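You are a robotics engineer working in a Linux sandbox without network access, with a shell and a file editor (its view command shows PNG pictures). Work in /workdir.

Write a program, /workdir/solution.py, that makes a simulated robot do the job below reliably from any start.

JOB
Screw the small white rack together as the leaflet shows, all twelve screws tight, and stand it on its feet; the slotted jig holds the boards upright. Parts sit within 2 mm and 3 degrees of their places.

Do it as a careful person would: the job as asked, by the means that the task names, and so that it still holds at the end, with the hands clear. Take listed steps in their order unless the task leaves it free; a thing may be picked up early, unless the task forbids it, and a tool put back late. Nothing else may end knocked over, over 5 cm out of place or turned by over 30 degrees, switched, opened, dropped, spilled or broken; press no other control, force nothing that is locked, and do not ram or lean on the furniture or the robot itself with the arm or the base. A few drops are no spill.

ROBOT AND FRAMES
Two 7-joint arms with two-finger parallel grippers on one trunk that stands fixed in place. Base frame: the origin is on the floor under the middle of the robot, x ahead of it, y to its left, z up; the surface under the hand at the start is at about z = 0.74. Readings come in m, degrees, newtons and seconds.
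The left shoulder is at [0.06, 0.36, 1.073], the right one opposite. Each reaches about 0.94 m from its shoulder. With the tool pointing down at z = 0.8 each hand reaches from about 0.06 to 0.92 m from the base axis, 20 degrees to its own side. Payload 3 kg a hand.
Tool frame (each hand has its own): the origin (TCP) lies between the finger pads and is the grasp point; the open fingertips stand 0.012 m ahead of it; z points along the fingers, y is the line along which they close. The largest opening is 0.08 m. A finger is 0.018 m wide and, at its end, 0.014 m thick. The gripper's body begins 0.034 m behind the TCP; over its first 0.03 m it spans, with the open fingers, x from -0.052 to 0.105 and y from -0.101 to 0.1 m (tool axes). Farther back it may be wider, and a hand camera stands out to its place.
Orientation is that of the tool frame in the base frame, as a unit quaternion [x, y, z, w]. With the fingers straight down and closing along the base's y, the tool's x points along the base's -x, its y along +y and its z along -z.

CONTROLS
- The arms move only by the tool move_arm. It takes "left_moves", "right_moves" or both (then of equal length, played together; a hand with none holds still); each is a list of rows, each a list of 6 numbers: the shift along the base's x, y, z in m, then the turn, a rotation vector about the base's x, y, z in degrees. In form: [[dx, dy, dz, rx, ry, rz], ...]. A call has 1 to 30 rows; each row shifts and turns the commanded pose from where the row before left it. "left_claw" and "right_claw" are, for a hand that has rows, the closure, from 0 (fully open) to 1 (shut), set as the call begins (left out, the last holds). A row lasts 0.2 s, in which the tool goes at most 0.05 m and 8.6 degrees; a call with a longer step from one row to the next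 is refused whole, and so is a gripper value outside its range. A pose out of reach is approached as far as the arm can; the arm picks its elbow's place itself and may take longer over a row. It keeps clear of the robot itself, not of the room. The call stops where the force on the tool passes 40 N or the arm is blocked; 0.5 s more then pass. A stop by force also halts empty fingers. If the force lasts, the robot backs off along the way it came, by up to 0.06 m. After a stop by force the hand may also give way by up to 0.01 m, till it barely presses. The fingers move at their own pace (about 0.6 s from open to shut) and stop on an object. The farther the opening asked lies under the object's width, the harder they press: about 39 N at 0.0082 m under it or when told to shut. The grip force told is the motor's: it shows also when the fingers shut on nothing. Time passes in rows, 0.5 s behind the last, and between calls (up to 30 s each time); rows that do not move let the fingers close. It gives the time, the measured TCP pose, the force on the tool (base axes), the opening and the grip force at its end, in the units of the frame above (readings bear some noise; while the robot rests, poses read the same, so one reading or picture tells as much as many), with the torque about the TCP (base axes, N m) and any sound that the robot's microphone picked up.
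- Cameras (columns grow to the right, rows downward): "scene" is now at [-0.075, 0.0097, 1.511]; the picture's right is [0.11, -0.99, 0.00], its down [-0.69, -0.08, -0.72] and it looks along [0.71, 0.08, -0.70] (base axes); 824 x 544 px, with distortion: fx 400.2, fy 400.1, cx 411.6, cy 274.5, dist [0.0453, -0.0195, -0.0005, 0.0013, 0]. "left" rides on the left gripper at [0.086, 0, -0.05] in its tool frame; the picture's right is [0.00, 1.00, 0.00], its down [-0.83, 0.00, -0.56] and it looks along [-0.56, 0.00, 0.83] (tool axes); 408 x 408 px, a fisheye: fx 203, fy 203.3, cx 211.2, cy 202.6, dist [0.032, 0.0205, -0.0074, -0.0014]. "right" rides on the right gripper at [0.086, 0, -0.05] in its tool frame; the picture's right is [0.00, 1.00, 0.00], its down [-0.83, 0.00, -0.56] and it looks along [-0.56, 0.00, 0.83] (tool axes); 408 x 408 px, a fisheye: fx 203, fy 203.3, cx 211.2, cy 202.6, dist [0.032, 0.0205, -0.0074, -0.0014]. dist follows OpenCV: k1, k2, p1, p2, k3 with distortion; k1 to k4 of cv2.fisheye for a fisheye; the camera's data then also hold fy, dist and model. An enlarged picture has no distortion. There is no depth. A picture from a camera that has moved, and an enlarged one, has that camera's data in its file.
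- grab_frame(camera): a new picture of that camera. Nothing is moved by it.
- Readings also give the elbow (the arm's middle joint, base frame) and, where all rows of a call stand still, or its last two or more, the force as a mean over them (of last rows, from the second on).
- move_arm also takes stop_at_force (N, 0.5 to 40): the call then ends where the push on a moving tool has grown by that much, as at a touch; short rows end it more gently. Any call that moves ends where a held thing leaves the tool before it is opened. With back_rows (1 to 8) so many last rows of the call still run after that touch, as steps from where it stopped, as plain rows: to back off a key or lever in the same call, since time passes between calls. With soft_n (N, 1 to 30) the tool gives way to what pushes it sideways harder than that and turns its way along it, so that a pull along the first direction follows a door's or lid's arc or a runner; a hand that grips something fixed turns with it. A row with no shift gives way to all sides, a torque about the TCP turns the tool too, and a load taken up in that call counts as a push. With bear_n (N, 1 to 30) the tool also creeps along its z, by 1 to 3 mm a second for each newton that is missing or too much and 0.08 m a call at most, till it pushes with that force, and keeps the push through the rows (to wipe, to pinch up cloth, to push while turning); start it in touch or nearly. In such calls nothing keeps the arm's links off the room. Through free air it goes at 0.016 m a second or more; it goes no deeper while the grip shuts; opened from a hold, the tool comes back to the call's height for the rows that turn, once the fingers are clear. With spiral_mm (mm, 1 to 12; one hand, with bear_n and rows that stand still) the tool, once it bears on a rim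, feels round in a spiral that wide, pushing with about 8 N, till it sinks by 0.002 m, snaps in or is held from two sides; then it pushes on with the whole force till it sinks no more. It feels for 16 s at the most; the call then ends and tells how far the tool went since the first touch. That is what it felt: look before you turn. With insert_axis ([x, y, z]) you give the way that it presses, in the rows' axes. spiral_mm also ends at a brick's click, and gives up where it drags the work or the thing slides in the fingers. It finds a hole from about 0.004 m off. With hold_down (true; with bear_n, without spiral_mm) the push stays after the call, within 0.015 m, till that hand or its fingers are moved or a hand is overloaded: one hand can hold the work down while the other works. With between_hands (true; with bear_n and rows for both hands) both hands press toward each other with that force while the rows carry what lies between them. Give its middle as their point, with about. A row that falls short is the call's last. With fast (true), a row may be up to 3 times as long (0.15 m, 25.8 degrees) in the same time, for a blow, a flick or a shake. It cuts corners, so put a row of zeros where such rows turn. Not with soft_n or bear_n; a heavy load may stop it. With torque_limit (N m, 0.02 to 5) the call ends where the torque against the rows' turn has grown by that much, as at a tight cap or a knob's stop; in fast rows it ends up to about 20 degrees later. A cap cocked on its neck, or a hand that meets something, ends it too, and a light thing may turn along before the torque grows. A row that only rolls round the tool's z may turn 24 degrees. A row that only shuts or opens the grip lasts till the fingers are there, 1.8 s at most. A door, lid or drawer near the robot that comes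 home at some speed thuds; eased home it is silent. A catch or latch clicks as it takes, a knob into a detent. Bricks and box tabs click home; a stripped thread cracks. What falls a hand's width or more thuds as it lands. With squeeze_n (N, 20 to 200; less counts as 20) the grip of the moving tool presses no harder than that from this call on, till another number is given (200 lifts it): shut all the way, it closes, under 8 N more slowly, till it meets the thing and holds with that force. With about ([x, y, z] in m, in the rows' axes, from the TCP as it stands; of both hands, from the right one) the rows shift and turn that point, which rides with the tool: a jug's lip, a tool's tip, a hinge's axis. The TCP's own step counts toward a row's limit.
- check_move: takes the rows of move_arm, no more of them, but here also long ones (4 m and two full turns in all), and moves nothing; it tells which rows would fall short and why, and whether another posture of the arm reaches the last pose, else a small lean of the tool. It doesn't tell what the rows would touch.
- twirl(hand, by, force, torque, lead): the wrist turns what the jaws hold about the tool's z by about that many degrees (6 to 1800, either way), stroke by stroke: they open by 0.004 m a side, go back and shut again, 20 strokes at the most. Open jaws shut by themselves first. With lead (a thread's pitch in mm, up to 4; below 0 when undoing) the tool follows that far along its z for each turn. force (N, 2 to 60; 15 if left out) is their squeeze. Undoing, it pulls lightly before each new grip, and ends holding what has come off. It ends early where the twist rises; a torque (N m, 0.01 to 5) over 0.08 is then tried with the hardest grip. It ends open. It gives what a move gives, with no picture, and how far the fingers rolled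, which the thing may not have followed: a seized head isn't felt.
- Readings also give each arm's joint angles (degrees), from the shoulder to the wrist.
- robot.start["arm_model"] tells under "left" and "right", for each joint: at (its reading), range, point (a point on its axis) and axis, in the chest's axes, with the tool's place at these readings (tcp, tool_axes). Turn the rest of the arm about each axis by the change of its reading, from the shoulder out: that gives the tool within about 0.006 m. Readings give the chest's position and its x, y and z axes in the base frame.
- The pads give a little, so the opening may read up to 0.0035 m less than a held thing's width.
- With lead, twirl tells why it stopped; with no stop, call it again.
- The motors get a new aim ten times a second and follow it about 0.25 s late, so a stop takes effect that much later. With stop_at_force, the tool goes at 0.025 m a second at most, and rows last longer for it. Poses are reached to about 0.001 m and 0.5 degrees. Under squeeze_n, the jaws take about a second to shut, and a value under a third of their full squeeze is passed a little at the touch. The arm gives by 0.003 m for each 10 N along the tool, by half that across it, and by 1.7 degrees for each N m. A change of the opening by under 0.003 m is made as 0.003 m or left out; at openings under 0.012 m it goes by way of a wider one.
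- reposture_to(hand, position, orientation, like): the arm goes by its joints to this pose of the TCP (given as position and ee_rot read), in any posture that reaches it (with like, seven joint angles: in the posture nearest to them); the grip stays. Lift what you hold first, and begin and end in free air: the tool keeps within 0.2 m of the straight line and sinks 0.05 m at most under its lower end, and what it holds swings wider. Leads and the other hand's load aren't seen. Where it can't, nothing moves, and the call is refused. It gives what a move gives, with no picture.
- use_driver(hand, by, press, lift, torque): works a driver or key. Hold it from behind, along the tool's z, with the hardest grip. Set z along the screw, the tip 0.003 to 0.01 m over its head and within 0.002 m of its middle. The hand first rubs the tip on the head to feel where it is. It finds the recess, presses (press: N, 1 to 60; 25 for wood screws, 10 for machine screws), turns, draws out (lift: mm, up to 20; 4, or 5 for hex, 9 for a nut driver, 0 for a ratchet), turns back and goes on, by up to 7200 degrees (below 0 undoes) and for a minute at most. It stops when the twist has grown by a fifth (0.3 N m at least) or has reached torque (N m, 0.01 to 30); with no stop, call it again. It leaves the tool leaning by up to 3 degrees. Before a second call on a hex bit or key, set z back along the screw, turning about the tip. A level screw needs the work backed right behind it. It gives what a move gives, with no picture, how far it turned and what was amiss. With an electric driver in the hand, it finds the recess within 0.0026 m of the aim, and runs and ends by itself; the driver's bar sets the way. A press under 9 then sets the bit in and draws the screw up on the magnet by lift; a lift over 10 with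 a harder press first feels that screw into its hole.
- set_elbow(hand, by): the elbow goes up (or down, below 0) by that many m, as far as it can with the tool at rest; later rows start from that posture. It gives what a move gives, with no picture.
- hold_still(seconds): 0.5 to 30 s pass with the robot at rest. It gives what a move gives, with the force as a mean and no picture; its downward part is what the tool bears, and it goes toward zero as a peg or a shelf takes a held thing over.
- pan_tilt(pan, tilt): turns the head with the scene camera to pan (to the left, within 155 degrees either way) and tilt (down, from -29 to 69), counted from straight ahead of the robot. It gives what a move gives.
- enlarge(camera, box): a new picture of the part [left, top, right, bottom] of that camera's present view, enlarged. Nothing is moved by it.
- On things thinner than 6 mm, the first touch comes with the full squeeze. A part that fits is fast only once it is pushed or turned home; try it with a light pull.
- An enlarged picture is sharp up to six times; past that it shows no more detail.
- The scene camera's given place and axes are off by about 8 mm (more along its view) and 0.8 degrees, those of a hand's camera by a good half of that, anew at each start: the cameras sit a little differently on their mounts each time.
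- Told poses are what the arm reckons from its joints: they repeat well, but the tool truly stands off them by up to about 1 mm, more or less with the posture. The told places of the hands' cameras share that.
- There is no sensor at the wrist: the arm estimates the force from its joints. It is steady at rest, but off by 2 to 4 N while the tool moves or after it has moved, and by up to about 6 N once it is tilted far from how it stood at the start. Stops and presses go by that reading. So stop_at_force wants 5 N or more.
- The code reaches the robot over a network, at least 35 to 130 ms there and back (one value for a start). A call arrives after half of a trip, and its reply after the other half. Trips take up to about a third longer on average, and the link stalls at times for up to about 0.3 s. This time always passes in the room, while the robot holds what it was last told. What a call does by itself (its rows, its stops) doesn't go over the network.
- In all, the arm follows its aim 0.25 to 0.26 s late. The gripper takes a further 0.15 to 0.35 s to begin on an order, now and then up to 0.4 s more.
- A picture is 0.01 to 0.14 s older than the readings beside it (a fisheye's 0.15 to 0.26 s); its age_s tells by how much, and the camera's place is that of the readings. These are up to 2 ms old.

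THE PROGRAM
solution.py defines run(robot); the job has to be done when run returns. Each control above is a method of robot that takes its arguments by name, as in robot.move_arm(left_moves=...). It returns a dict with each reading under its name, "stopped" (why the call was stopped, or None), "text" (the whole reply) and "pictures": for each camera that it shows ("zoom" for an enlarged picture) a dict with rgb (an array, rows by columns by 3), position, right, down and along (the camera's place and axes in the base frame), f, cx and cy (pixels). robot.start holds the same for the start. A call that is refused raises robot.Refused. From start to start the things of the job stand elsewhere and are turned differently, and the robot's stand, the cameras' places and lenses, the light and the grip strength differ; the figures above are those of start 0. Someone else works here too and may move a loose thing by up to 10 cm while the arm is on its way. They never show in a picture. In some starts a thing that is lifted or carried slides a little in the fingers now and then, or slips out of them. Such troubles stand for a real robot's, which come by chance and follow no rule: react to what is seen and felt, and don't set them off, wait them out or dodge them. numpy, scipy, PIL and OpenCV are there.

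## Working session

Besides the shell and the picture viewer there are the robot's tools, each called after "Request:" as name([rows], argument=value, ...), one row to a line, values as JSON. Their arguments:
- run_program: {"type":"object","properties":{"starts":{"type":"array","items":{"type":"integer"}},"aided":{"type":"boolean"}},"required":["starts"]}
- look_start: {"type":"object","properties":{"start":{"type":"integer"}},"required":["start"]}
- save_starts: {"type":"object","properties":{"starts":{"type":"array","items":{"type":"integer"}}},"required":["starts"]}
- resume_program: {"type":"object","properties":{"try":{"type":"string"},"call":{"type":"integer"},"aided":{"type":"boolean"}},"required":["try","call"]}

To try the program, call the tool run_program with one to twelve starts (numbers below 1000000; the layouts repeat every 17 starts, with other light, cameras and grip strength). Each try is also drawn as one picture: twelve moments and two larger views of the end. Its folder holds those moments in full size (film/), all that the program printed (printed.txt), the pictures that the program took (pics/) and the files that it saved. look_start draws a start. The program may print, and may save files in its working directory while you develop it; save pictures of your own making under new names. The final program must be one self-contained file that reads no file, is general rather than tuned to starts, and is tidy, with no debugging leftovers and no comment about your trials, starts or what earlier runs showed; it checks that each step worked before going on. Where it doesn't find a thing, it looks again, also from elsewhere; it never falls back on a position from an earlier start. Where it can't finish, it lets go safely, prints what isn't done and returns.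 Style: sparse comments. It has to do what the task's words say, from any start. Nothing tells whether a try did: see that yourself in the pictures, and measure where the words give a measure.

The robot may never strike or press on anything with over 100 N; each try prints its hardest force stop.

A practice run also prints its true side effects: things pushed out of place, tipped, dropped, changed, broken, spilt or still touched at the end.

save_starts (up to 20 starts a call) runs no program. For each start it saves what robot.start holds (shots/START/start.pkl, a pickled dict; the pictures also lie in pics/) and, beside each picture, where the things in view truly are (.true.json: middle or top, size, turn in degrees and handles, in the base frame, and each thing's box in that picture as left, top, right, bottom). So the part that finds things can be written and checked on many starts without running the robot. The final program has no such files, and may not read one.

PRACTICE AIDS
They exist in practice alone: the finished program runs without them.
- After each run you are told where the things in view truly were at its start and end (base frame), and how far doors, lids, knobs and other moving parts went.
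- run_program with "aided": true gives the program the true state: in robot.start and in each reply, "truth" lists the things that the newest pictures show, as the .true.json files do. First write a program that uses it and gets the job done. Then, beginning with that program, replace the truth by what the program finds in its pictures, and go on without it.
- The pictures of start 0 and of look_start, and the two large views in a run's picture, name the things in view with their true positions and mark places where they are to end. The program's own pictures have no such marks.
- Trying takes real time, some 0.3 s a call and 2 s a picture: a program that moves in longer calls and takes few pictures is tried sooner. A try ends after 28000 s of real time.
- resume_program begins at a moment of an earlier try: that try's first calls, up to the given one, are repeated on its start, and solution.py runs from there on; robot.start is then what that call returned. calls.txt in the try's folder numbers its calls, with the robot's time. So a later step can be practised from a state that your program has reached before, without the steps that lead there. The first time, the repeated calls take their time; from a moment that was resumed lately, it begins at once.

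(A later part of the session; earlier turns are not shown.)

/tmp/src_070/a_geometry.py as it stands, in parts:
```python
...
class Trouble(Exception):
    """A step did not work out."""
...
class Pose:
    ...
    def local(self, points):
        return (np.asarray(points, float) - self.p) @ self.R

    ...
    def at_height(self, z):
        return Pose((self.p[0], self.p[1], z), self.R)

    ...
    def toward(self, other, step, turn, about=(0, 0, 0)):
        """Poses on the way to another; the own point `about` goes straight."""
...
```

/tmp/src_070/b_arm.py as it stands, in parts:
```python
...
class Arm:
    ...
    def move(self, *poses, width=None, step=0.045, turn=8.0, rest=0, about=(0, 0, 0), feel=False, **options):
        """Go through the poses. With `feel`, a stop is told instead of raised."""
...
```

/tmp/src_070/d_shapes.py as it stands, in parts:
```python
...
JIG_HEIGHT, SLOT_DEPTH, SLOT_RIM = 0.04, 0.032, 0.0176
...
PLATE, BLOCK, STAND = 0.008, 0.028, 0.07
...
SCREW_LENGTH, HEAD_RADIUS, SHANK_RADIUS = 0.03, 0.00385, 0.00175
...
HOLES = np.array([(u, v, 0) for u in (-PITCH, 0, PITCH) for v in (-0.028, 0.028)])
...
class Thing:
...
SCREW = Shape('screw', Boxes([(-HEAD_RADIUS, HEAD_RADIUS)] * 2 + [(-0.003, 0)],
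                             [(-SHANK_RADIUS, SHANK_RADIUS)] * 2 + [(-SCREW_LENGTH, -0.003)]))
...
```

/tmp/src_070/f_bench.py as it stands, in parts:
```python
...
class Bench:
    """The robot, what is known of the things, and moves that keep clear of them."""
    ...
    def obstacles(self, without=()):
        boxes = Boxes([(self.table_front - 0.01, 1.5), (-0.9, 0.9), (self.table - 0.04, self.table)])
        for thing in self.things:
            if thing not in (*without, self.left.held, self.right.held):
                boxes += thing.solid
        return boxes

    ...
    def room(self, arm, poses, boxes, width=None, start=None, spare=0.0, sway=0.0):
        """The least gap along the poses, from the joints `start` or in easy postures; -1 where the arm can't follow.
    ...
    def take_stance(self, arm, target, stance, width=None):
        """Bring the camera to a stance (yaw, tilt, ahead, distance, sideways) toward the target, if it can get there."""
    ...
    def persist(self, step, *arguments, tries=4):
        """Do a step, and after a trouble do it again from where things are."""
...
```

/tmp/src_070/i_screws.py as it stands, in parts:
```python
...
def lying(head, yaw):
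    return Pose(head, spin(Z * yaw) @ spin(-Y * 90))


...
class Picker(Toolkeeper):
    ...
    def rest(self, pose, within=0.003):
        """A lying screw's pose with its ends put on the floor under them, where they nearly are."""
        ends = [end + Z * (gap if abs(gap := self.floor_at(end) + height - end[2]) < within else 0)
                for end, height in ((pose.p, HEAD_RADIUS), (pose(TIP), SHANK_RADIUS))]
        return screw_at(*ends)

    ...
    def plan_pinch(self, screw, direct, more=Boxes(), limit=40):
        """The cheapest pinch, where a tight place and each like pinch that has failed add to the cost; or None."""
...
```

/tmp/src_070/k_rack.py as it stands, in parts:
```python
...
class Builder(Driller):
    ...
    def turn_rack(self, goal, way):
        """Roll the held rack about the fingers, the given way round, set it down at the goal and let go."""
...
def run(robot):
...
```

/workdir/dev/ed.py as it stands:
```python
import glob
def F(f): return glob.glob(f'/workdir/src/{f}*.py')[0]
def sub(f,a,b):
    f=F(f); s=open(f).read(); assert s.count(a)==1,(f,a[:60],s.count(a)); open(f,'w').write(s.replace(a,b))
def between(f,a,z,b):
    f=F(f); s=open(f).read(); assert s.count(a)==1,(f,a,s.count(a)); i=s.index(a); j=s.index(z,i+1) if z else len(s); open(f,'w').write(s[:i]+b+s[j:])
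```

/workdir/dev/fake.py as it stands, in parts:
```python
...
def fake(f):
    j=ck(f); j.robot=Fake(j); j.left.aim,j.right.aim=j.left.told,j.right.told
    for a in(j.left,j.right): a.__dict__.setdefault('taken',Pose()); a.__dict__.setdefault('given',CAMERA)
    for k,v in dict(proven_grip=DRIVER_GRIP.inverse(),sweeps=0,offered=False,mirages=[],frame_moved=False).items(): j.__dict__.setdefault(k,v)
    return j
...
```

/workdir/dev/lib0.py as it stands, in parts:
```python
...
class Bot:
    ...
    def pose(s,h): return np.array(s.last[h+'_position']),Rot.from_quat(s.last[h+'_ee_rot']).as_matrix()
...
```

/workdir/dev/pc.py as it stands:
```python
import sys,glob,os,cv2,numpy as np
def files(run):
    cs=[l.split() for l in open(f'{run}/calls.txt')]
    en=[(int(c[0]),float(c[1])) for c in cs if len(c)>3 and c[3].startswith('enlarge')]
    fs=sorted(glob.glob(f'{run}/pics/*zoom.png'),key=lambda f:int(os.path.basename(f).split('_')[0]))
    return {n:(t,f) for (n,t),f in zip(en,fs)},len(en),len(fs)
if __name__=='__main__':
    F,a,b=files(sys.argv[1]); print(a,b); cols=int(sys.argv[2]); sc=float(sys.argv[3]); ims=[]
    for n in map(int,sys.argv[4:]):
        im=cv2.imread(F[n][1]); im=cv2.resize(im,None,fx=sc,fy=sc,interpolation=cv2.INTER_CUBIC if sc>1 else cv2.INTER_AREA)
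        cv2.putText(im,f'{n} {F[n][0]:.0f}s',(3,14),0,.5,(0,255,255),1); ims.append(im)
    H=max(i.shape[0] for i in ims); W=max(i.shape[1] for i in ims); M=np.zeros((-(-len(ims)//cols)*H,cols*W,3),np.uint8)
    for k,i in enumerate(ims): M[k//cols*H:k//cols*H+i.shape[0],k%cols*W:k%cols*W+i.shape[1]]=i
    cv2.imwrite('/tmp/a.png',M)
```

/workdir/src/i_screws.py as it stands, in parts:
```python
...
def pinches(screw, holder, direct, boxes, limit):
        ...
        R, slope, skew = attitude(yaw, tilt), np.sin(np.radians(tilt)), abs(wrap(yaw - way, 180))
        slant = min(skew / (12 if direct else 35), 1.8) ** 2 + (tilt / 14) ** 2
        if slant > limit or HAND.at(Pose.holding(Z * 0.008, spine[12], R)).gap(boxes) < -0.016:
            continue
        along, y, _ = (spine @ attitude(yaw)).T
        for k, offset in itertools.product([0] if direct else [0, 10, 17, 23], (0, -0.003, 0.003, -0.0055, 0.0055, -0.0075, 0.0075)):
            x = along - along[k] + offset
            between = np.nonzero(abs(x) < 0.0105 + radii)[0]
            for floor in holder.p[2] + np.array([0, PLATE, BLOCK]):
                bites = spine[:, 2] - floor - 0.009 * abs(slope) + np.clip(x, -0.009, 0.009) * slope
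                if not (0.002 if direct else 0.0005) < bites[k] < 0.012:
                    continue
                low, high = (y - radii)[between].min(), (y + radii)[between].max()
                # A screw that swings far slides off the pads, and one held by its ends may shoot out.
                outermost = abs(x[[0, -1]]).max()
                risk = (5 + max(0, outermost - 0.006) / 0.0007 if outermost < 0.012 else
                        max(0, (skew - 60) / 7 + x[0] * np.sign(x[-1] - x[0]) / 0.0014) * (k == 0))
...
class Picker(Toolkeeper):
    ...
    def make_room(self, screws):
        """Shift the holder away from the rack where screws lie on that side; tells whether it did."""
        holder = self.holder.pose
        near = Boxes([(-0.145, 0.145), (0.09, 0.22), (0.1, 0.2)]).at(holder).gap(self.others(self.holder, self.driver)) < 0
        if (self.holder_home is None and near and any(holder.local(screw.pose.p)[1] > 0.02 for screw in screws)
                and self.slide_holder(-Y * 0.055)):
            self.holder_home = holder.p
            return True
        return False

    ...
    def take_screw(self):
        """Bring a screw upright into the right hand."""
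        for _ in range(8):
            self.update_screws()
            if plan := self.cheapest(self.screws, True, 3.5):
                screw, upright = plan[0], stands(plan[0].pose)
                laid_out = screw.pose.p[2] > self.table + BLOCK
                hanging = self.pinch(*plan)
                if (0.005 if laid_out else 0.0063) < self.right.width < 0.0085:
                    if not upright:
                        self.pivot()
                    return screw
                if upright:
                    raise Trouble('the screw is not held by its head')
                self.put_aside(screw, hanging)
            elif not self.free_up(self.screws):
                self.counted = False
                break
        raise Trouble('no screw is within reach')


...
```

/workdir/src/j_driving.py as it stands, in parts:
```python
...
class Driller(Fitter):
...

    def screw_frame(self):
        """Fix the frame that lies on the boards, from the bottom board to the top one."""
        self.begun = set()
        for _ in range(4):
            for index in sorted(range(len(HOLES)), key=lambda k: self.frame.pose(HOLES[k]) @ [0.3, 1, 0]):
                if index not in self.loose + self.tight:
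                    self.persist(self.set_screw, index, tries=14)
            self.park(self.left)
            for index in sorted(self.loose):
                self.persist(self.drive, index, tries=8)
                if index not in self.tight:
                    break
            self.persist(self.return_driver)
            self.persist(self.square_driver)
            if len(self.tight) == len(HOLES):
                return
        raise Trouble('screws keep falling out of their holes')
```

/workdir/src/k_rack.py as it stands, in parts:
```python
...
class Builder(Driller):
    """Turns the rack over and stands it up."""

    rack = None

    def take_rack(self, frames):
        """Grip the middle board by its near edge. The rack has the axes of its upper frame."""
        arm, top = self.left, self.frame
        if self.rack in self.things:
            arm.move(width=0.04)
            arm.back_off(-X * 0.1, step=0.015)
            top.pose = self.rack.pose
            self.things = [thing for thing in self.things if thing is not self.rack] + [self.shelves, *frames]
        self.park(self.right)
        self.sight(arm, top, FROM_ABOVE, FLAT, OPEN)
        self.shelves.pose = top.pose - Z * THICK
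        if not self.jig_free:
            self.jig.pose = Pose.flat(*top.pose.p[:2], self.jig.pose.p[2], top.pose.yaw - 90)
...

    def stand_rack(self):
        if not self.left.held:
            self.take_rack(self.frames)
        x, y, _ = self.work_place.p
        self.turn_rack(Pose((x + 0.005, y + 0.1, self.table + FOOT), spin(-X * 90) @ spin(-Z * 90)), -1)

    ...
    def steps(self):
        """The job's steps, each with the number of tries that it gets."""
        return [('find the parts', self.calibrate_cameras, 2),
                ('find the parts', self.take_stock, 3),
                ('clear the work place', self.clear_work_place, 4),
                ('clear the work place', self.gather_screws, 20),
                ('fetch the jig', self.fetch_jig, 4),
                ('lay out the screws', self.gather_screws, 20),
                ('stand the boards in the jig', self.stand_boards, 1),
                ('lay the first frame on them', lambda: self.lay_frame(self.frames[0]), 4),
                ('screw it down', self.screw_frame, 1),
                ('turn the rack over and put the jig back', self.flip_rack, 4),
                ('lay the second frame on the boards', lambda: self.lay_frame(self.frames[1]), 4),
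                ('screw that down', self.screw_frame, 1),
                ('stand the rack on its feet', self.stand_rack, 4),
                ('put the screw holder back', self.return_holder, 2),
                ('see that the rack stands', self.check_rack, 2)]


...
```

View /tmp/b.png

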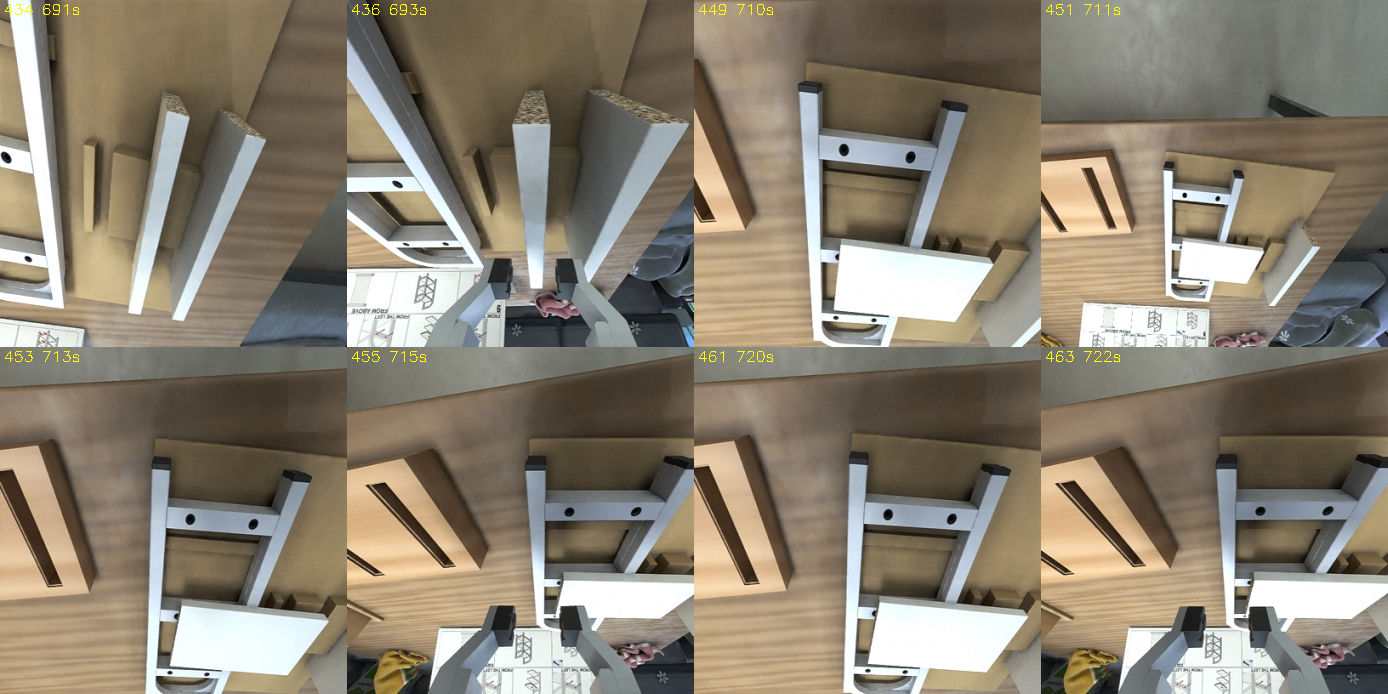

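View /tmp/c.png

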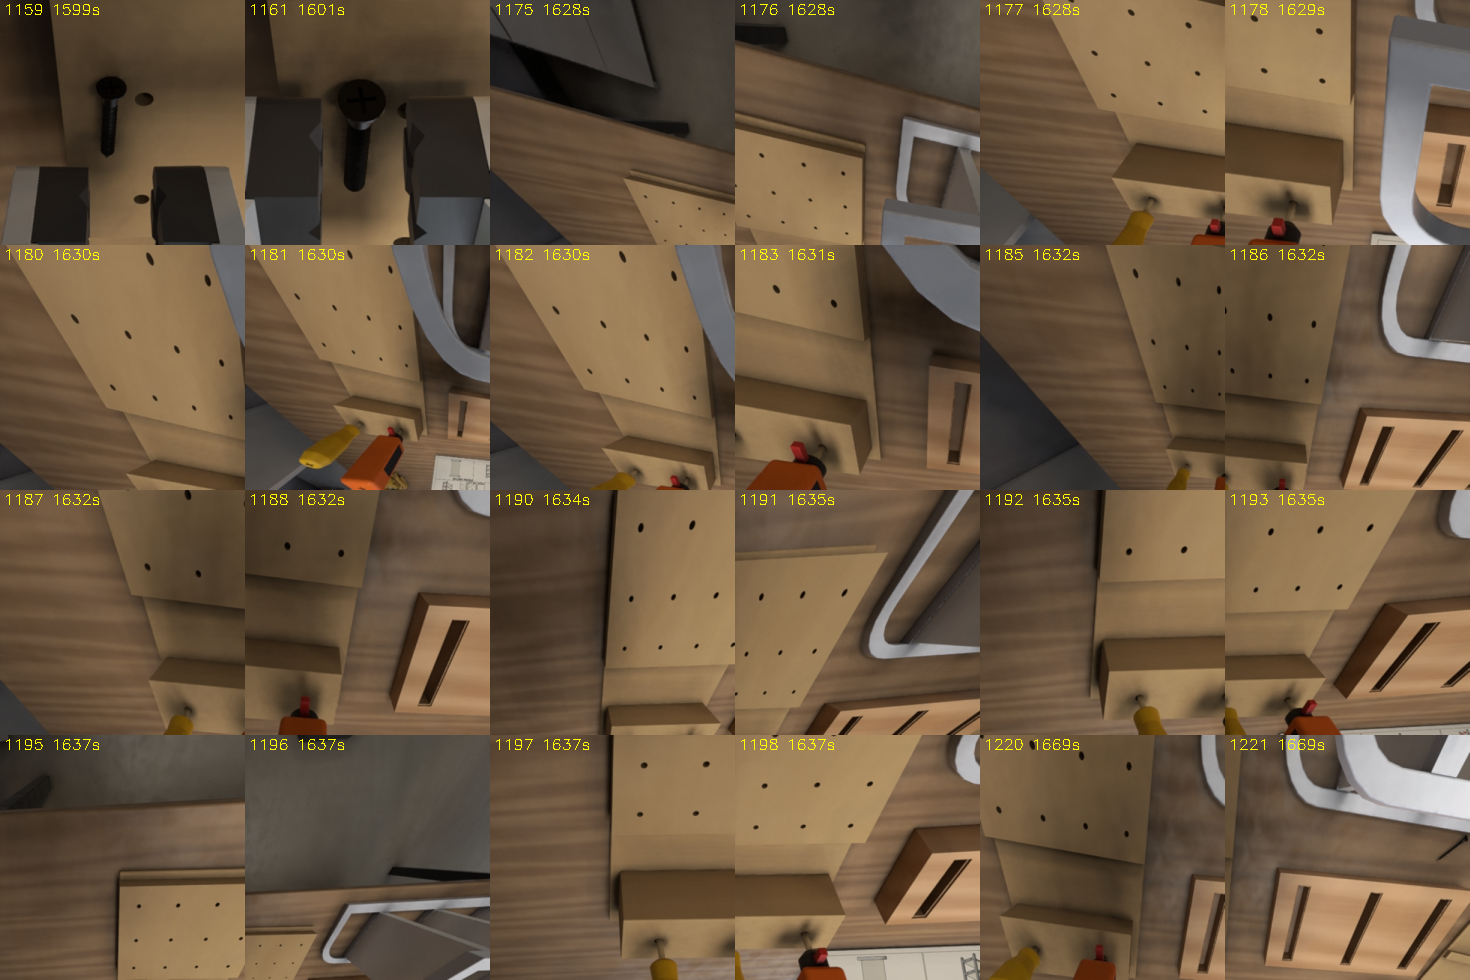

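```bash
cd /workdir && python3 dev/pc.py runs/070_start171 6 0.6 1111 1113 1128 1129 1130 1131 1151 1152 1153 1154 1161 1162 1163 1164 1166 1167 1168 1169 && cp /tmp/a.png /tmp/b.png && python3 dev/pc.py runs/070_start165 4 0.8 1202 1215 1216 1217 && cat /tmp/s1.py && cat dev/final.py dev/b.sh && sed -n 1,90p src/d_shapes.py
```

```text
1661 1661
930 930
exec(open('/workdir/dev/fake.py').read())
note=Bench.note; Bench.note=lambda s,*a: None if a[0] in('edges','holes','elbow') else note(s,*a)
locate=lambda shape,views,p,half,yaw=0,*a,**k:[(Pose.flat(*p,yaw),1.0)]
print('jig'); j=fake('runs/049_start58/ck_4.pkl'); j.fetch_jig(); print(j.jig.pose.p,j.state['t'])
print('boards'); j=fake('runs/049_start54/ck_6.pkl'); j.robot.next_width=[0.012]*3; j.stand_boards(); print(j.state['t'])
print('held board'); j=fake('runs/049_start54/ck_6.pkl'); j.robot.next_width=[0.012]*3
lead=Joiner.lead_in; cnt=[0]
def failing(self,slot,aside):
    cnt[0]+=1
    if cnt[0]>4: return lead(self,slot,aside)
    self.robot.stop=lambda side,p:p.p[2]<self.entering(slot,0,0).p[2]; r=lead(self,slot,aside); self.robot.stop=None; return r
Joiner.lead_in=failing; j.persist(j.insert_board,j.boards[0],-1); Joiner.lead_in=lead
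print('fingers'); j=fake('runs/049_start54/ck_4.pkl'); j.robot.next_width=[0.006]*3; j.empty_fingers()
print('gauge'); j=fake('runs/049_start54/ck_8.pkl'); j.robot.next_width=[0.040]; j.loose=list(range(6)); j.park(j.left); j.take_driver()
find_bit=lambda view,pose: pose([0.003,0,0])
j.robot.stop=lambda side,p:p(j.right.grip.p)[2]<j.frame.pose.p[2]+0.001
j.gauge_bit(j.frame.pose(HOLES[0]*X)); j.robot.stop=None; j.return_driver()
print('rack'); j=fake('runs/049_start54/ck_9.pkl'); j.robot.next_width=[0.012]*3
refine0=refine; refine=lambda shape,views,pose,*a,**k:(pose,1.0,100)
j.take_rack([j.frames[0]]); j.left.held=None; j.flip_rack(); print([t.shape.name for t in j.things])
j=fake('runs/049_start54/ck_12.pkl'); j.robot.next_width=[0.012]*3; p=j.frames[0].pose
j.take_rack(j.frames); print(p.apart(j.frames[0].pose)); j.left.held=None; j.stand_rack(); j.check_rack(); print([t.shape.name for t in j.things])
import glob,re,sys
s=''.join(open(f).read() for f in sorted(glob.glob('/workdir/src/[a-y]_*.py')))
a="""                self.note(f'{trouble}; trying again')

    def note(self, *words):
        print(f'{self.state["t"]:6.1f}', *words, flush=True)
"""
assert a in s
s=s.replace(a,"""                print(f'{self.state["t"]:.0f} s: {trouble}; trying again')\n""")
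s=''.join(l for l in s.splitlines(True) if not re.match(r'\s*self\.(bench\.)?note\(.*\)$',l))
assert 'note(' not in s
open(sys.argv[1] if len(sys.argv)>1 else '/workdir/solution.py','w').write(s)
#!/bin/bash
# b.sh [checkpoint.pkl] <<< code : all src + dev helpers + CK + stdin -> solution.py
cd /workdir; { cat src/[a-y]_*.py dev/rec.py; if [ -n "$1" ]; then python -c "import base64,zlib,sys;print('CK=zlib.decompress(base64.b64decode(%r))'%base64.b64encode(zlib.compress(open('$1','rb').read())).decode())"; fi; cat -; } > solution.py; python -m py_compile solution.py


# ---------------------------------------------------------------- the things

THICK = 0.014
BOARD_LENGTH, BOARD_WIDTH = 0.17, 0.095
PITCH = 0.1
JIG_HEIGHT, SLOT_DEPTH, SLOT_RIM = 0.04, 0.032, 0.0176
CLEATS = 0.018
PLATE, BLOCK, STAND = 0.008, 0.028, 0.07
DRIVER_HOLE = np.array([0.093, 0.045, PLATE])
HAND_DRIVER = Boxes([(0.088, 0.098), (-0.05, -0.04), (STAND, 0.1)], [(0.08, 0.107), (-0.058, -0.032), (0.095, 0.12)],
                    [(0.076, 0.112), (-0.063, -0.027), (0.115, 0.202)])
SCREW_LENGTH, HEAD_RADIUS, SHANK_RADIUS = 0.03, 0.00385, 0.00175
COUNTERSINK, PILOT = 0.0042, 0.0015
HOLES = np.array([(u, v, 0) for u in (-PITCH, 0, PITCH) for v in (-0.028, 0.028)])


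def loop(corners, z=0.0, closed=True):
    """Edges on an upward face, in the form of Boxes.edges."""
    corners = [np.array([*c, z]) for c in corners]
    return np.array([[a, b, Z, Z] for a, b in zip(corners, corners[1:] + corners[:closed])])


def line(a, b):
    return loop([a, b], closed=False)


def rectangle(x, y, z=0.0):
    return loop([(x[0], y[0]), (x[1], y[0]), (x[1], y[1]), (x[0], y[1])], z)


class Shape:
    """solid: for clearance; outline and stripes (light or dark): to search by; edges and holes: to measure by."""

    def __init__(self, name, solid, outline=np.zeros((0, 4, 3)), edges=None, stripes=None, holes=(), radius=0.0):
        self.name, self.solid, self.outline, self.edges = name, solid, outline, edges
        self.holes, self.radius = np.reshape(holes, (-1, 3)), radius
        self.cues = [('edge', outline[:, :2])] + [(kind, lines[:, :2]) for kind, lines in (stripes or {}).items()]
        if len(holes):
            self.cues.append(('spot', np.stack([self.holes, self.holes + X * 1e-3], 1)))


class Thing:
    def __init__(self, shape, pose):
        self.shape, self.pose = shape, pose

    @property
    def solid(self):
        return self.shape.solid.at(self.pose)

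    def corners(self, margin=0.01):
        return self.solid.grown(margin).corners()


def frame_shape(name, hand):
    """Origin on the outer face over the middle rung, x toward the top; the round corner is at y of sign `hand`."""
    def rail(inset):
        side, top, radius = 0.0625 - inset, 0.175 - inset, 0.05 - inset
        arc = [(0.125 + radius * np.sin(a), hand * (0.0125 + radius * np.cos(a))) for a in np.linspace(0, np.pi / 2, 7)]
        return loop([(-0.132, hand * side), *arc, (top, -hand * side), (-0.132, -hand * side)], closed=False)

    rungs = [line((u + side, -0.0485), (u + side, 0.0485)) for u in (-PITCH, 0, PITCH) for side in (-0.008, 0.008)]
    outline = np.vstack([rail(0), rail(THICK), *rungs])
    depth = (-THICK, 0)
    solid = Boxes([(-0.135, 0.175), (0.0485, 0.0625), depth], [(-0.135, 0.175), (-0.0625, -0.0485), depth],
                  [(0.135, 0.175), (-0.0625, 0.0625), depth],
                  *([(u - 0.008, u + 0.008), (-0.0485, 0.0485), depth] for u in (-PITCH, 0, PITCH)))
    return Shape(name, solid, outline, outline, {'light': rail(THICK / 2)}, HOLES, COUNTERSINK)


def board_shape(name, places):
    """Boards on their long edge, origin in the middle, x along them."""
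    length, top = (-BOARD_LENGTH / 2, BOARD_LENGTH / 2), BOARD_WIDTH / 2
    across = [(y - THICK / 2, y + THICK / 2) for y in places]
    solid = Boxes(*([length, y, (-top, top)] for y in across))
    tops = np.vstack([loop([(length[0], y), (length[1], y)], top, False) for y in places])
    return Shape(name, solid, np.vstack([rectangle(length, y, top) for y in across]), solid.edges(), {'light': tops})


def shelves_shape():
    """The standing boards in the axes of a frame on them, origin in the middle of their upper ends."""
    across, wide = [(u - THICK / 2, u + THICK / 2) for u in (-PITCH, 0, PITCH)], (-BOARD_WIDTH / 2, BOARD_WIDTH / 2)
    edges = Boxes(*([u, wide, (-0.08, 0)] for u in across)).edges()
    shape = Shape('boards', Boxes(*([u, wide, (-BOARD_LENGTH, 0)] for u in across)),
                  np.vstack([rectangle(u, wide) for u in across]), edges[edges[:, :2, 2].max(1) > -0.01])
    shape.holes, shape.radius = HOLES, PILOT
    return shape
```

View /tmp/b.png

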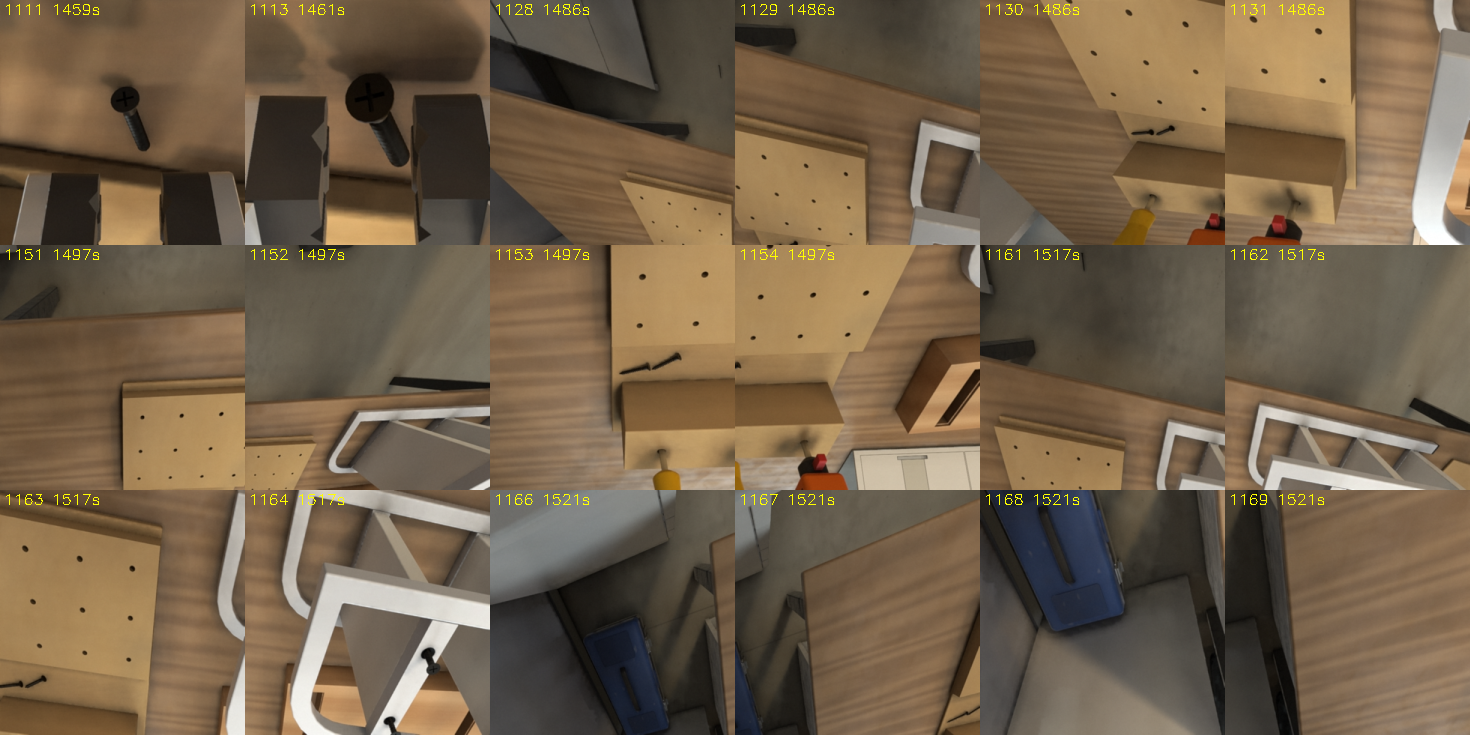

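View /tmp/a.png

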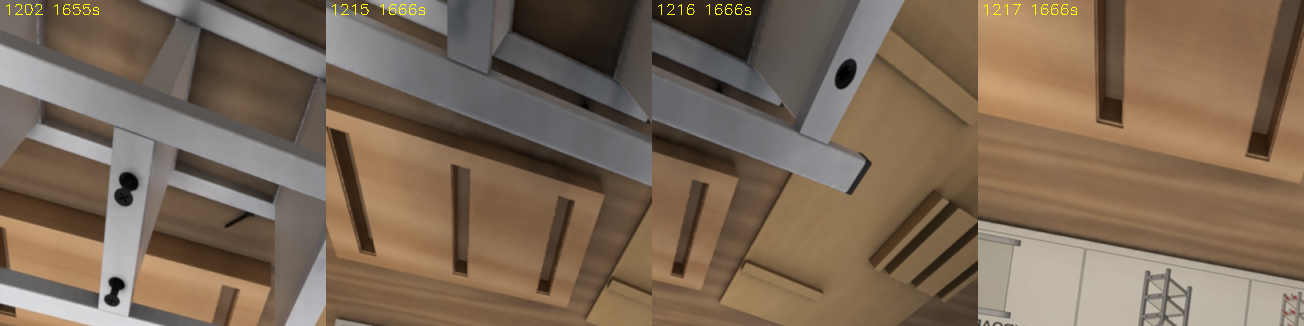

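```bash
cd /workdir && for r in runs/0[4-7]*; do cat $r/printed.txt $r/notes.txt 2>/dev/null | grep -h "slipped" | grep -v "screw slipped" | sed "s|^|$r |" | cut -c1-100; done; echo; echo screws $(cat runs/0[5-7]*/printed.txt runs/05*/notes.txt | grep -c "screw slipped") in $(ls -d runs/0[5-7]* | wc -l); cat runs/0[3-6]*/notes.txt | grep pivoted | tr -d '[]' | awk '{print int($NF/30)*30}' | sort -n | uniq -c; cat dev/fake.py; cat src/a_geometry.py | sed -n 1,175p
```

```text
runs/049_start64  385.4 #278 the board slipped from the left hand; trying again
runs/050_start51  599.9 #465 the first frame slipped from the left hand; trying again
runs/050_start64  494.0 #371 the board slipped from the left hand; trying again
runs/051_start68  563.6 #405 the first frame slipped from the left hand; trying again
runs/051_start74  793.6 #542 the board slipped from the left hand; trying again
runs/051_start79 1682.0 #1152 the second frame slipped from the left hand; trying again
runs/053_start84  877.2 #595 the board slipped from the left hand; trying again
runs/053_start85   98.8 #90 the first frame slipped from the left hand; trying again
runs/059_start115 1190 s: the second frame slipped from the left hand; trying again
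runs/059_start124 99 s: the first frame slipped from the left hand; trying again
runs/059_start124 761 s: the board slipped from the left hand; trying again
runs/062_start129 1195 s: the second frame slipped from the left hand; trying again
runs/062_start137 654 s: the board slipped from the left hand; trying again
runs/062_start137 704 s: the board slipped from the left hand; trying again
runs/067_start144 119 s: the first frame slipped from the left hand; trying again
runs/067_start144 652 s: the first frame slipped from the left hand; trying again
runs/067_start148 600 s: the board slipped from the left hand; trying again
runs/067_start149 100 s: the first frame slipped from the left hand; trying again
runs/067_start149 576 s: the board slipped from the left hand; trying again
runs/069_start158 1071 s: the first frame slipped from the left hand; trying again
runs/069_start160 1290 s: the second frame slipped from the left hand; trying again
runs/070_start164 673 s: the board slipped from the left hand; trying again
runs/070_start172 702 s: the board slipped from the left hand; trying again

screws 27 in 130
      1 -60
      2 -30
    649 0
     16 30
exec(open('/workdir/dev/off.py').read())
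Bench.note=lambda s,*a:print('   ',*[str(x)[:70] for x in a])
class Fake:
    """kinematic stand-in, for smoke tests only"""
    class Refused(Exception): pass
    def __init__(s,j):
        s.j=j; s.st=dict(j.state); s.pose={a.side:a.told for a in(j.left,j.right)}; s.next_width=[]; s.stop=None; s.n=0; s.log=[]
        for a in(j.left,j.right): a.offset=np.zeros(3); s.put(a.side,s.pose[a.side])
        j.state=dict(s.st)
    def put(s,side,p,q=None):
        a=getattr(s.j,side); s.pose[side]=p
        s.st[side+'_position']=p.p.tolist(); s.st[side+'_ee_rot']=Rotation.from_matrix(p.R).as_quat().tolist()
        if q is None:
            old=np.array(s.st[side+'_joint angles']); q=a.links.easy(p,0) if abs(old[4])<85 else None
            if q is None: q=a.links.nearest(p,old)
        if q is None: print('UNREACHABLE',side,p.p)
        else: s.st[side+'_joint angles']=list(q)
    def reply(s,stopped=None): return dict(s.st,stopped=stopped)
    def move_arm(s,**k):
        side='left' if 'left_moves' in k else 'right'; p=s.pose[side]; stopped=None
        for r in k[side+'_moves']:
            assert np.linalg.norm(r[:3])<=0.05 and np.linalg.norm(r[3:])<=8.6,r
            n=Pose(p.p+r[:3],spin(r[3:])@p.R)
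            if 'stop_at_force' in k and s.stop and s.stop(side,n): stopped='touch'; break
            p=n
        s.put(side,p); s.st['t']+=0.2*len(k[side+'_moves'])+0.5
        if side+'_claw' in k:
            w=(1-k[side+'_claw'])*0.08
            s.st[side+'_grip_width']=max(w,s.next_width.pop(0)) if w==0 and s.next_width else w
        return s.reply(stopped)
    def set_elbow(s,**k): return s.reply()
    def reposture_to(s,hand,position,orientation,like):
        print('    reposture',np.round(like)); s.put(hand,Pose(position,Rotation.from_quat(orientation).as_matrix()),like); return s.reply()
    def enlarge(s,camera,box):
        c=s.pose[camera]@CAMERA if camera!='scene' else Pose((0,0,1.5),attitude(0,45,90))
        return dict(pictures=dict(zoom=dict(rgb=np.full((408,408,3),128,np.uint8),f=600,cx=204,cy=204,position=c.p,right=c.R[:,0],down=c.R[:,1],along=c.R[:,2])))
def fake(f):
    j=ck(f); j.robot=Fake(j); j.left.aim,j.right.aim=j.left.told,j.right.told
    for a in(j.left,j.right): a.__dict__.setdefault('taken',Pose()); a.__dict__.setdefault('given',CAMERA)
    for k,v in dict(proven_grip=DRIVER_GRIP.inverse(),sweeps=0,offered=False,mirages=[],frame_moved=False).items(): j.__dict__.setdefault(k,v)
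    return j
_measure=Workshop.measure
def measure(self,thing,pose,views,free,reach,*a,**k):
    _measure(self,thing,pose,views,free,reach,*a,**k); return 100,pose
Workshop.measure=measure
"""Assemble the desk rack: boards into the jig, frames on top, twelve screws, then stand it up."""
import contextlib
import itertools

import cv2
import numpy as np
from scipy.optimize import least_squares
from scipy.spatial.transform import Rotation

X, Y, Z = np.eye(3)


class Trouble(Exception):
    """A step did not work out."""


class Bump(Trouble):
    """A move was stopped or fell short."""


class Barred(Trouble):
    """There is no clear way to a pose."""


class Lost(Trouble):
    """The held thing left the fingers."""


class Failure(Exception):
    """A step that the job needs has failed for good."""


# ---------------------------------------------------------------- geometry

def unit(v):
    v = np.asarray(v, float)
    return v / np.linalg.norm(v, axis=-1, keepdims=True)


def wrap(degrees, period=360):
    return (degrees + period / 2) % period - period / 2


def whole_steps(values, step):
    return np.round(values / step - 0.05 * np.sign(values)) * step


def spin(degrees):
    return Rotation.from_rotvec(np.asarray(degrees, float), degrees=True).as_matrix()


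def spin_of(matrix):
    return Rotation.from_matrix(matrix).as_rotvec(degrees=True)


def spin_between(a, b):
    axis = np.cross(unit(a), unit(b))
    sine = np.linalg.norm(axis)
    return spin(axis / max(sine, 1e-12) * np.degrees(np.arctan2(sine, unit(a) @ unit(b))))


def heading(v):
    return np.degrees(np.arctan2(v[1], v[0]))


def level(yaw):
    return np.array([np.cos(np.radians(yaw)), np.sin(np.radians(yaw)), 0.0])


def attitude(yaw=0, tilt=0, roll=0):
    """Fingers down, pitched toward the heading; with roll 0 the camera is on the near side."""
    return spin(Z * yaw) @ spin(-Y * tilt) @ np.diag([-1.0, 1, -1]) @ spin(Z * roll)


class Pose:
    def __init__(self, p=(0, 0, 0), R=None):
        self.p = np.array(p, float)
        self.R = np.eye(3) if R is None else np.array(R, float)

    @staticmethod
    def flat(x, y, z, yaw):
        return Pose((x, y, z), spin(Z * yaw))

    @staticmethod
    def holding(local, place, R):
        """The pose with axes R that has its point `local` at `place`."""
        return Pose(np.asarray(place) - R @ np.asarray(local), R)

    def __call__(self, points):
        return self.p + np.asarray(points, float) @ self.R.T

    def __matmul__(self, other):
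        return Pose(self(other.p), self.R @ other.R)

    def __add__(self, shift):
        return Pose(self.p + shift, self.R)

    def __sub__(self, shift):
        return Pose(self.p - shift, self.R)

    @property
    def yaw(self):
        return heading(self.R[:, 0])

    def local(self, points):
        return (np.asarray(points, float) - self.p) @ self.R

    def inverse(self):
        return Pose(-self.p @ self.R, self.R.T)

    def at_height(self, z):
        return Pose((self.p[0], self.p[1], z), self.R)

    def turned(self, R, about=None):
        about = self.p if about is None else about
        return Pose(about + R @ (self.p - about), R @ self.R)

    def back(self, distance):
        return self - self.R[:, 2] * distance

    def nudged(self, six):
        """Shifted (m) and turned (degrees) in its own axes."""
        return self @ Pose(six[:3], spin(six[3:]))

    def apart(self, other):
        return np.linalg.norm(other.p - self.p), np.linalg.norm(spin_of(other.R @ self.R.T))

    def toward(self, other, step, turn, about=(0, 0, 0)):
        """Poses on the way to another; the own point `about` goes straight."""
        start, end, twist = self(about), other(about), spin_of(other.R @ self.R.T)
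        angle = np.linalg.norm(twist)
        way = np.linalg.norm(end - start) + np.radians(angle) * np.linalg.norm(about)
        count = max(1, int(np.ceil(max(way / step, angle / turn))))
        return [Pose.holding(about, start + (end - start) * k, spin(twist * k) @ self.R)
                for k in np.arange(1, count + 1) / count]


class Boxes:
    """Oriented boxes: middles, axes and half sizes."""

    def __init__(self, *spans):
        spans = np.array(spans, float).reshape(-1, 3, 2)
        self.c, self.h = spans.mean(2), np.ptp(spans, axis=2) / 2
        self.R = np.tile(np.eye(3), (len(spans), 1, 1))

    @staticmethod
    def of(c, R, h):
        boxes = Boxes()
        boxes.c, boxes.R, boxes.h = c, R, h
        return boxes

    def __add__(self, other):
        return Boxes.of(*(np.concatenate([getattr(self, k), getattr(other, k)]) for k in 'cRh'))

    def __getitem__(self, keep):
        return Boxes.of(self.c[keep], self.R[keep], self.h[keep])

    def at(self, pose):
        return Boxes.of(pose(self.c), pose.R @ self.R, self.h)

    def grown(self, margin):
        return Boxes.of(self.c, self.R, self.h + margin)

    def near(self, point, distance):
        outside = np.maximum(abs(np.einsum('bki,bk->bi', self.R, point - self.c)) - self.h, 0)
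        return self[np.linalg.norm(outside, axis=1) < distance]

    def corners(self):
        signs = np.array(list(itertools.product((-1, 1), repeat=3)))
        return (self.c[:, None] + np.einsum('bij,bkj->bki', self.R, self.h[:, None] * signs)).reshape(-1, 3)

    def gap(self, other):
        """A lower bound of the distance to the other boxes, by separating axes."""
        if not len(self.c) or not len(other.c):
            return 1.0
```

```bash
cd /workdir && python3 - <<'E'
import sys,subprocess; sys.path.insert(0,'dev'); from pc import files
F,_,_=files('runs/067_start149'); ns=[n for n in F if 576<F[n][0]<600]; print([(n,F[n][0]) for n in ns])
subprocess.run(['python3','dev/pc.py','runs/067_start149','4','0.7',*map(str,ns[3:7])])
import cv2,glob,numpy as np
a=cv2.imread('/tmp/a.png')
ims=[cv2.imread(sorted(glob.glob(f'runs/{r}/film/*.png'))[-1]) for r in ('067_start149','070_start172')]
print(ims[0].shape)
h,w=ims[0].shape[:2]
b=np.hstack([cv2.resize(i[int(h*.25):int(h*.62),int(w*.22):int(w*.72)],(a.shape[1]//2,280),interpolation=cv2.INTER_CUBIC) for i in ims])
cv2.imwrite('/tmp/a.png',np.vstack([a[:,:b.shape[1]],b]))
E
for r in runs/0[5-7]*; do n=$(cat $r/printed.txt $r/notes.txt 2>/dev/null | grep -c "no screw is within"); [ $n -gt 0 ] && echo $r $n $(tail -1 $r/printed.txt | cut -c1-60); done; for r in 051_start74 053_start84 050_start64; do tail -1 runs/$r/notes.txt | cut -c1-100; done
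```

```text
189 189
[(425, 580.0), (426, 580.0), (427, 580.1), (429, 581.8), (431, 583.4), (433, 585.4), (435, 587.1), (437, 589.1), (438, 589.2), (439, 589.3), (441, 591.5), (443, 593.2), (445, 595.2), (446, 595.3), (447, 595.3), (449, 597.4), (451, 599.1)]
(400, 640, 3)
runs/050_start51 2 <run_path>.Failure: no screw is within reach
runs/050_start52 2 <run_path>.Failure: no screw is within reach
runs/050_start53 3 <run_path>.Failure: the screw has rolled
runs/050_start55 4 <run_path>.Failure: the screw is not where it was
runs/051_start75 4 <run_path>.Failure: no screw is within reach
runs/055_start94 13 <run_path>.Failure: no screw is within reach
runs/059_start125 12 Stopped: the screw has rolled. Not done: screw that down; st
runs/070_start165 11 Stopped: no screw is within reach. Not done: screw that down
runs/070_start171 14 Stopped: no screw is within reach. Not done: screw that down
2177.0 #1624 CK 14
2070.3 #1484 CK 14
 600.4 #469 edges board 13 0.1 [0.7712 0.4637 0.7955] [ 0.    0.   -0.12]
```

View /tmp/a.png

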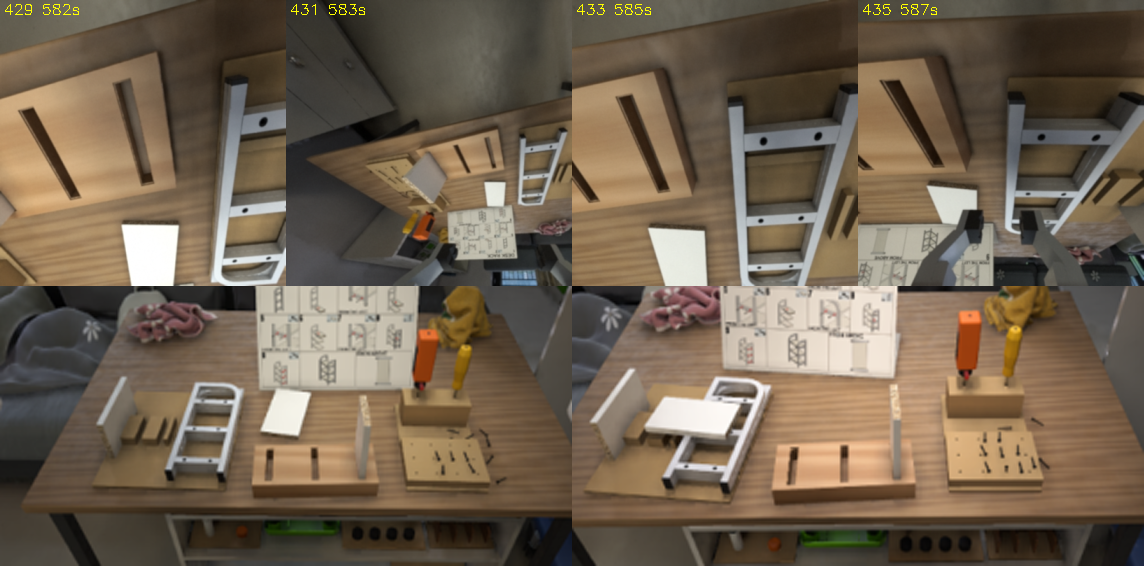

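```bash
cd /workdir && for b in 059 062 067 069 070; do for r in runs/${b}_*; do echo -n "$(stat -c %y $r/calls.txt | cut -c12-16)/$(wc -l < $r/calls.txt) "; done; echo; done; stat -c '%n %y' /tmp/solution_0*.py | cut -c1-45; for r in runs/06[0134568]_*; do echo -n "$r $(stat -c %y $r/calls.txt | cut -c12-16) "; done
```

```text
00:00/1408 00:00/1360 00:00/1336 00:00/1349 00:00/1280 00:00/1547 00:00/1674 00:00/1610 00:00/1342 00:00/1476 00:00/2812 00:00/1358 
00:00/1400 00:00/1476 00:00/1298 00:00/1355 00:00/1310 00:00/533 00:00/1394 00:00/1517 00:00/1427 00:00/1466 00:00/1564 00:00/1648 
00:00/1453 00:00/1398 00:00/1555 00:00/1429 00:00/1656 00:00/1403 00:00/1325 00:00/1391 00:00/1433 00:00/1314 00:00/458 00:00/1416 
00:00/1383 00:00/1454 00:00/1292 00:00/1526 00:00/1531 00:00/1492 00:00/1290 00:00/1765 00:00/1421 00:00/1346 00:00/1361 00:00/1227 
00:00/1567 00:00/1571 00:00/1902 00:00/1711 00:00/1454 00:00/1460 00:00/1481 00:00/1477 00:00/2865 00:00/472 00:00/1422 00:00/1354 
/tmp/solution_059.py 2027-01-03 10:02:34.0175
/tmp/solution_062.py 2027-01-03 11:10:46.6208
/tmp/solution_067.py 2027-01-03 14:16:53.0220
/tmp/solution_069.py 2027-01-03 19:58:19.6807
/tmp/solution_070.py 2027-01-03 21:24:16.9117
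runs/060_start126 00:00 runs/061_start125 00:00 runs/063_start114 00:00 runs/064_start114 00:00 runs/065_start114 00:00 runs/066_start114 00:00 runs/068_start149 00:00 
```

```bash
cd /workdir && python3 - <<'E'
exec(open('/workdir/dev/ed.py').read())
sub('a_','''    """A step that the job needs has failed for good."""
''','''    """A step that the job needs has failed for good."""


class Shortage(Failure):
    """No more screws can be had as things stand."""
''')
sub('i_s',"raise Trouble('no screw is within reach')","raise Shortage('no screw is within reach')")
sub('i_s',"np.array([0, PLATE, BLOCK]):","np.array([0, PLATE, BLOCK, JIG_HEIGHT]):")
sub('i_s',"any(holder.local(screw.pose.p)[1] > 0.02 for screw in screws)","any(0.02 < holder.local(screw.pose.p)[1] < 0.2 for screw in screws)")
sub('j_d','''        """Fix the frame that lies on the boards, from the bottom board to the top one."""
        self.begun = set()
        for _ in range(4):
            for index in sorted(range(len(HOLES)), key=lambda k: self.frame.pose(HOLES[k]) @ [0.3, 1, 0]):
                if index not in self.loose + self.tight:
                    self.persist(self.set_screw, index, tries=14)
            self.park(self.left)
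            for index in sorted(self.loose):
                self.persist(self.drive, index, tries=8)
                if index not in self.tight:
                    break
            self.persist(self.return_driver)
            self.persist(self.square_driver)
            if len''','''        """Fix the frame that lies on the boards."""
        self.begun = set()
        for _ in range(4):
            for index in sorted(range(len(HOLES)), key=lambda k: self.frame.pose(HOLES[k]) @ [0.3, 1, 0]):
                if index not in self.loose + self.tight:
                    self.persist(self.set_screw, index, tries=14)
            self.drive_screws()
            if len''')
sub('j_d','''    def screw_frame(self):
''','''    def drive_screws(self):
        """Drive the loose screws, from the bottom board to the top one."""
        self.park(self.left)
        for index in sorted(self.loose):
            self.persist(self.drive, index, tries=8)
            if index not in self.tight:
                break
        self.persist(self.return_driver)
        self.persist(self.square_driver)

    def screw_frame(self):
''')
sub('k_','''    rack = None

''','''    rack = None

    def park(self, arm):
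        if arm.held is None or arm.held is not self.rack:
            super().park(arm)

''')
sub('k_','''    def stand_rack(self):
''','''    def clear_under_rack(self):
        """Hold the rack aside while the right hand takes away the screws that have fallen into it or behind it."""
        arm = self.left
        self.persist(self.take_rack, self.frames)
        place, lifted = self.rack.pose, arm.aim + Z * 0.055
        for far in (0.4, 0.3, 0.2, 0):
            if self.room(arm, lifted.toward(lifted + Y * far, 0.02, 8), self.obstacles(), start=arm.joints) > 0:
                break
        arm.move(lifted, step=0.008)
        arm.move(lifted + Y * far, step=0.015)
        self.counted = False
        with contextlib.suppress(Failure):
            self.persist(self.gather_screws, tries=6)
        self.park(self.right)
        self.turn_rack(place, 0)
        self.things = [thing for thing in self.things if thing is not self.rack] + [self.shelves, *self.frames]
        self.frame_moved = True

    def screw_second_frame(self):
        for _ in range(2):
            with contextlib.suppress(Shortage):
                return self.screw_frame()
            while self.loose:
                self.drive_screws()
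            self.clear_under_rack()
        self.screw_frame()

    def stand_rack(self):
''')
sub('k_',"('screw that down', self.screw_frame, 1)","('screw that down', self.screw_second_frame, 1)")
E
cat > /tmp/s2.py <<'E'
exec(open('/workdir/dev/fake.py').read())
note=Bench.note; Bench.note=lambda s,*a: None
refine=lambda shape,views,pose,*a,**k:(pose,1.0,100)
seen=set()
for f in sorted(glob.glob('/workdir/runs/05[58]_*/ck_12.pkl')+glob.glob('/workdir/runs/049_*/ck_12.pkl')):
    j=fake(f); key=tuple(np.round(j.holder.pose.p[:2]/0.05+[0.4,0]))
    if key in seen: continue
    seen.add(key); j.robot.next_width=[0.012]*3
    def gather():
        arm=j.left; w=j.work_place.p; out=[]
        print(f[14:28],w,'held',arm.aim.p-w,np.round(arm.joints))
        for dx,dy,yaw in ((0.09,0.06,30),(0,0.07,100),(-0.02,-0.05,-60),(0.02,0.14,0)):
            s=Thing(SCREW,j.rest(lying(np.r_[w[:2]+[dx,dy],j.table+HEAD_RADIUS],yaw))); j.things.append(s)
            plan=j.plan_pinch(s,False,limit=25); out.append(plan and round(plan[0],1)); j.things.remove(s)
        for dx,dy in ((-0.02,-0.05),(0.02,0.05)):
            s=Thing(SCREW,j.rest(lying(j.jig.pose([dx,dy,HEAD_RADIUS]),20))); j.things.append(s)
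            plan=j.plan_pinch(s,False,limit=25); out.append(plan and round(plan[0],1)); j.things.remove(s)
        middle=j.work_place.at_height(j.table).p+X*0.05
        st=[j.take_stance(j.right,p+[a,0,0],(0,15,-1,0.42,0)) for a in(-0.1,0.12) for p in (middle+Y*0.12,middle-Y*0.15)]
        j.park(j.left); print('   pinch',out,st,arm.held.shape.name)
    j.gather_screws=gather; j.clear_under_rack()
    if len(seen)>=5: break
print([t.shape.name for t in j.things])
E
OMP_NUM_THREADS=1 timeout 100 python3 /tmp/s2.py
```

```text
(no output)
```

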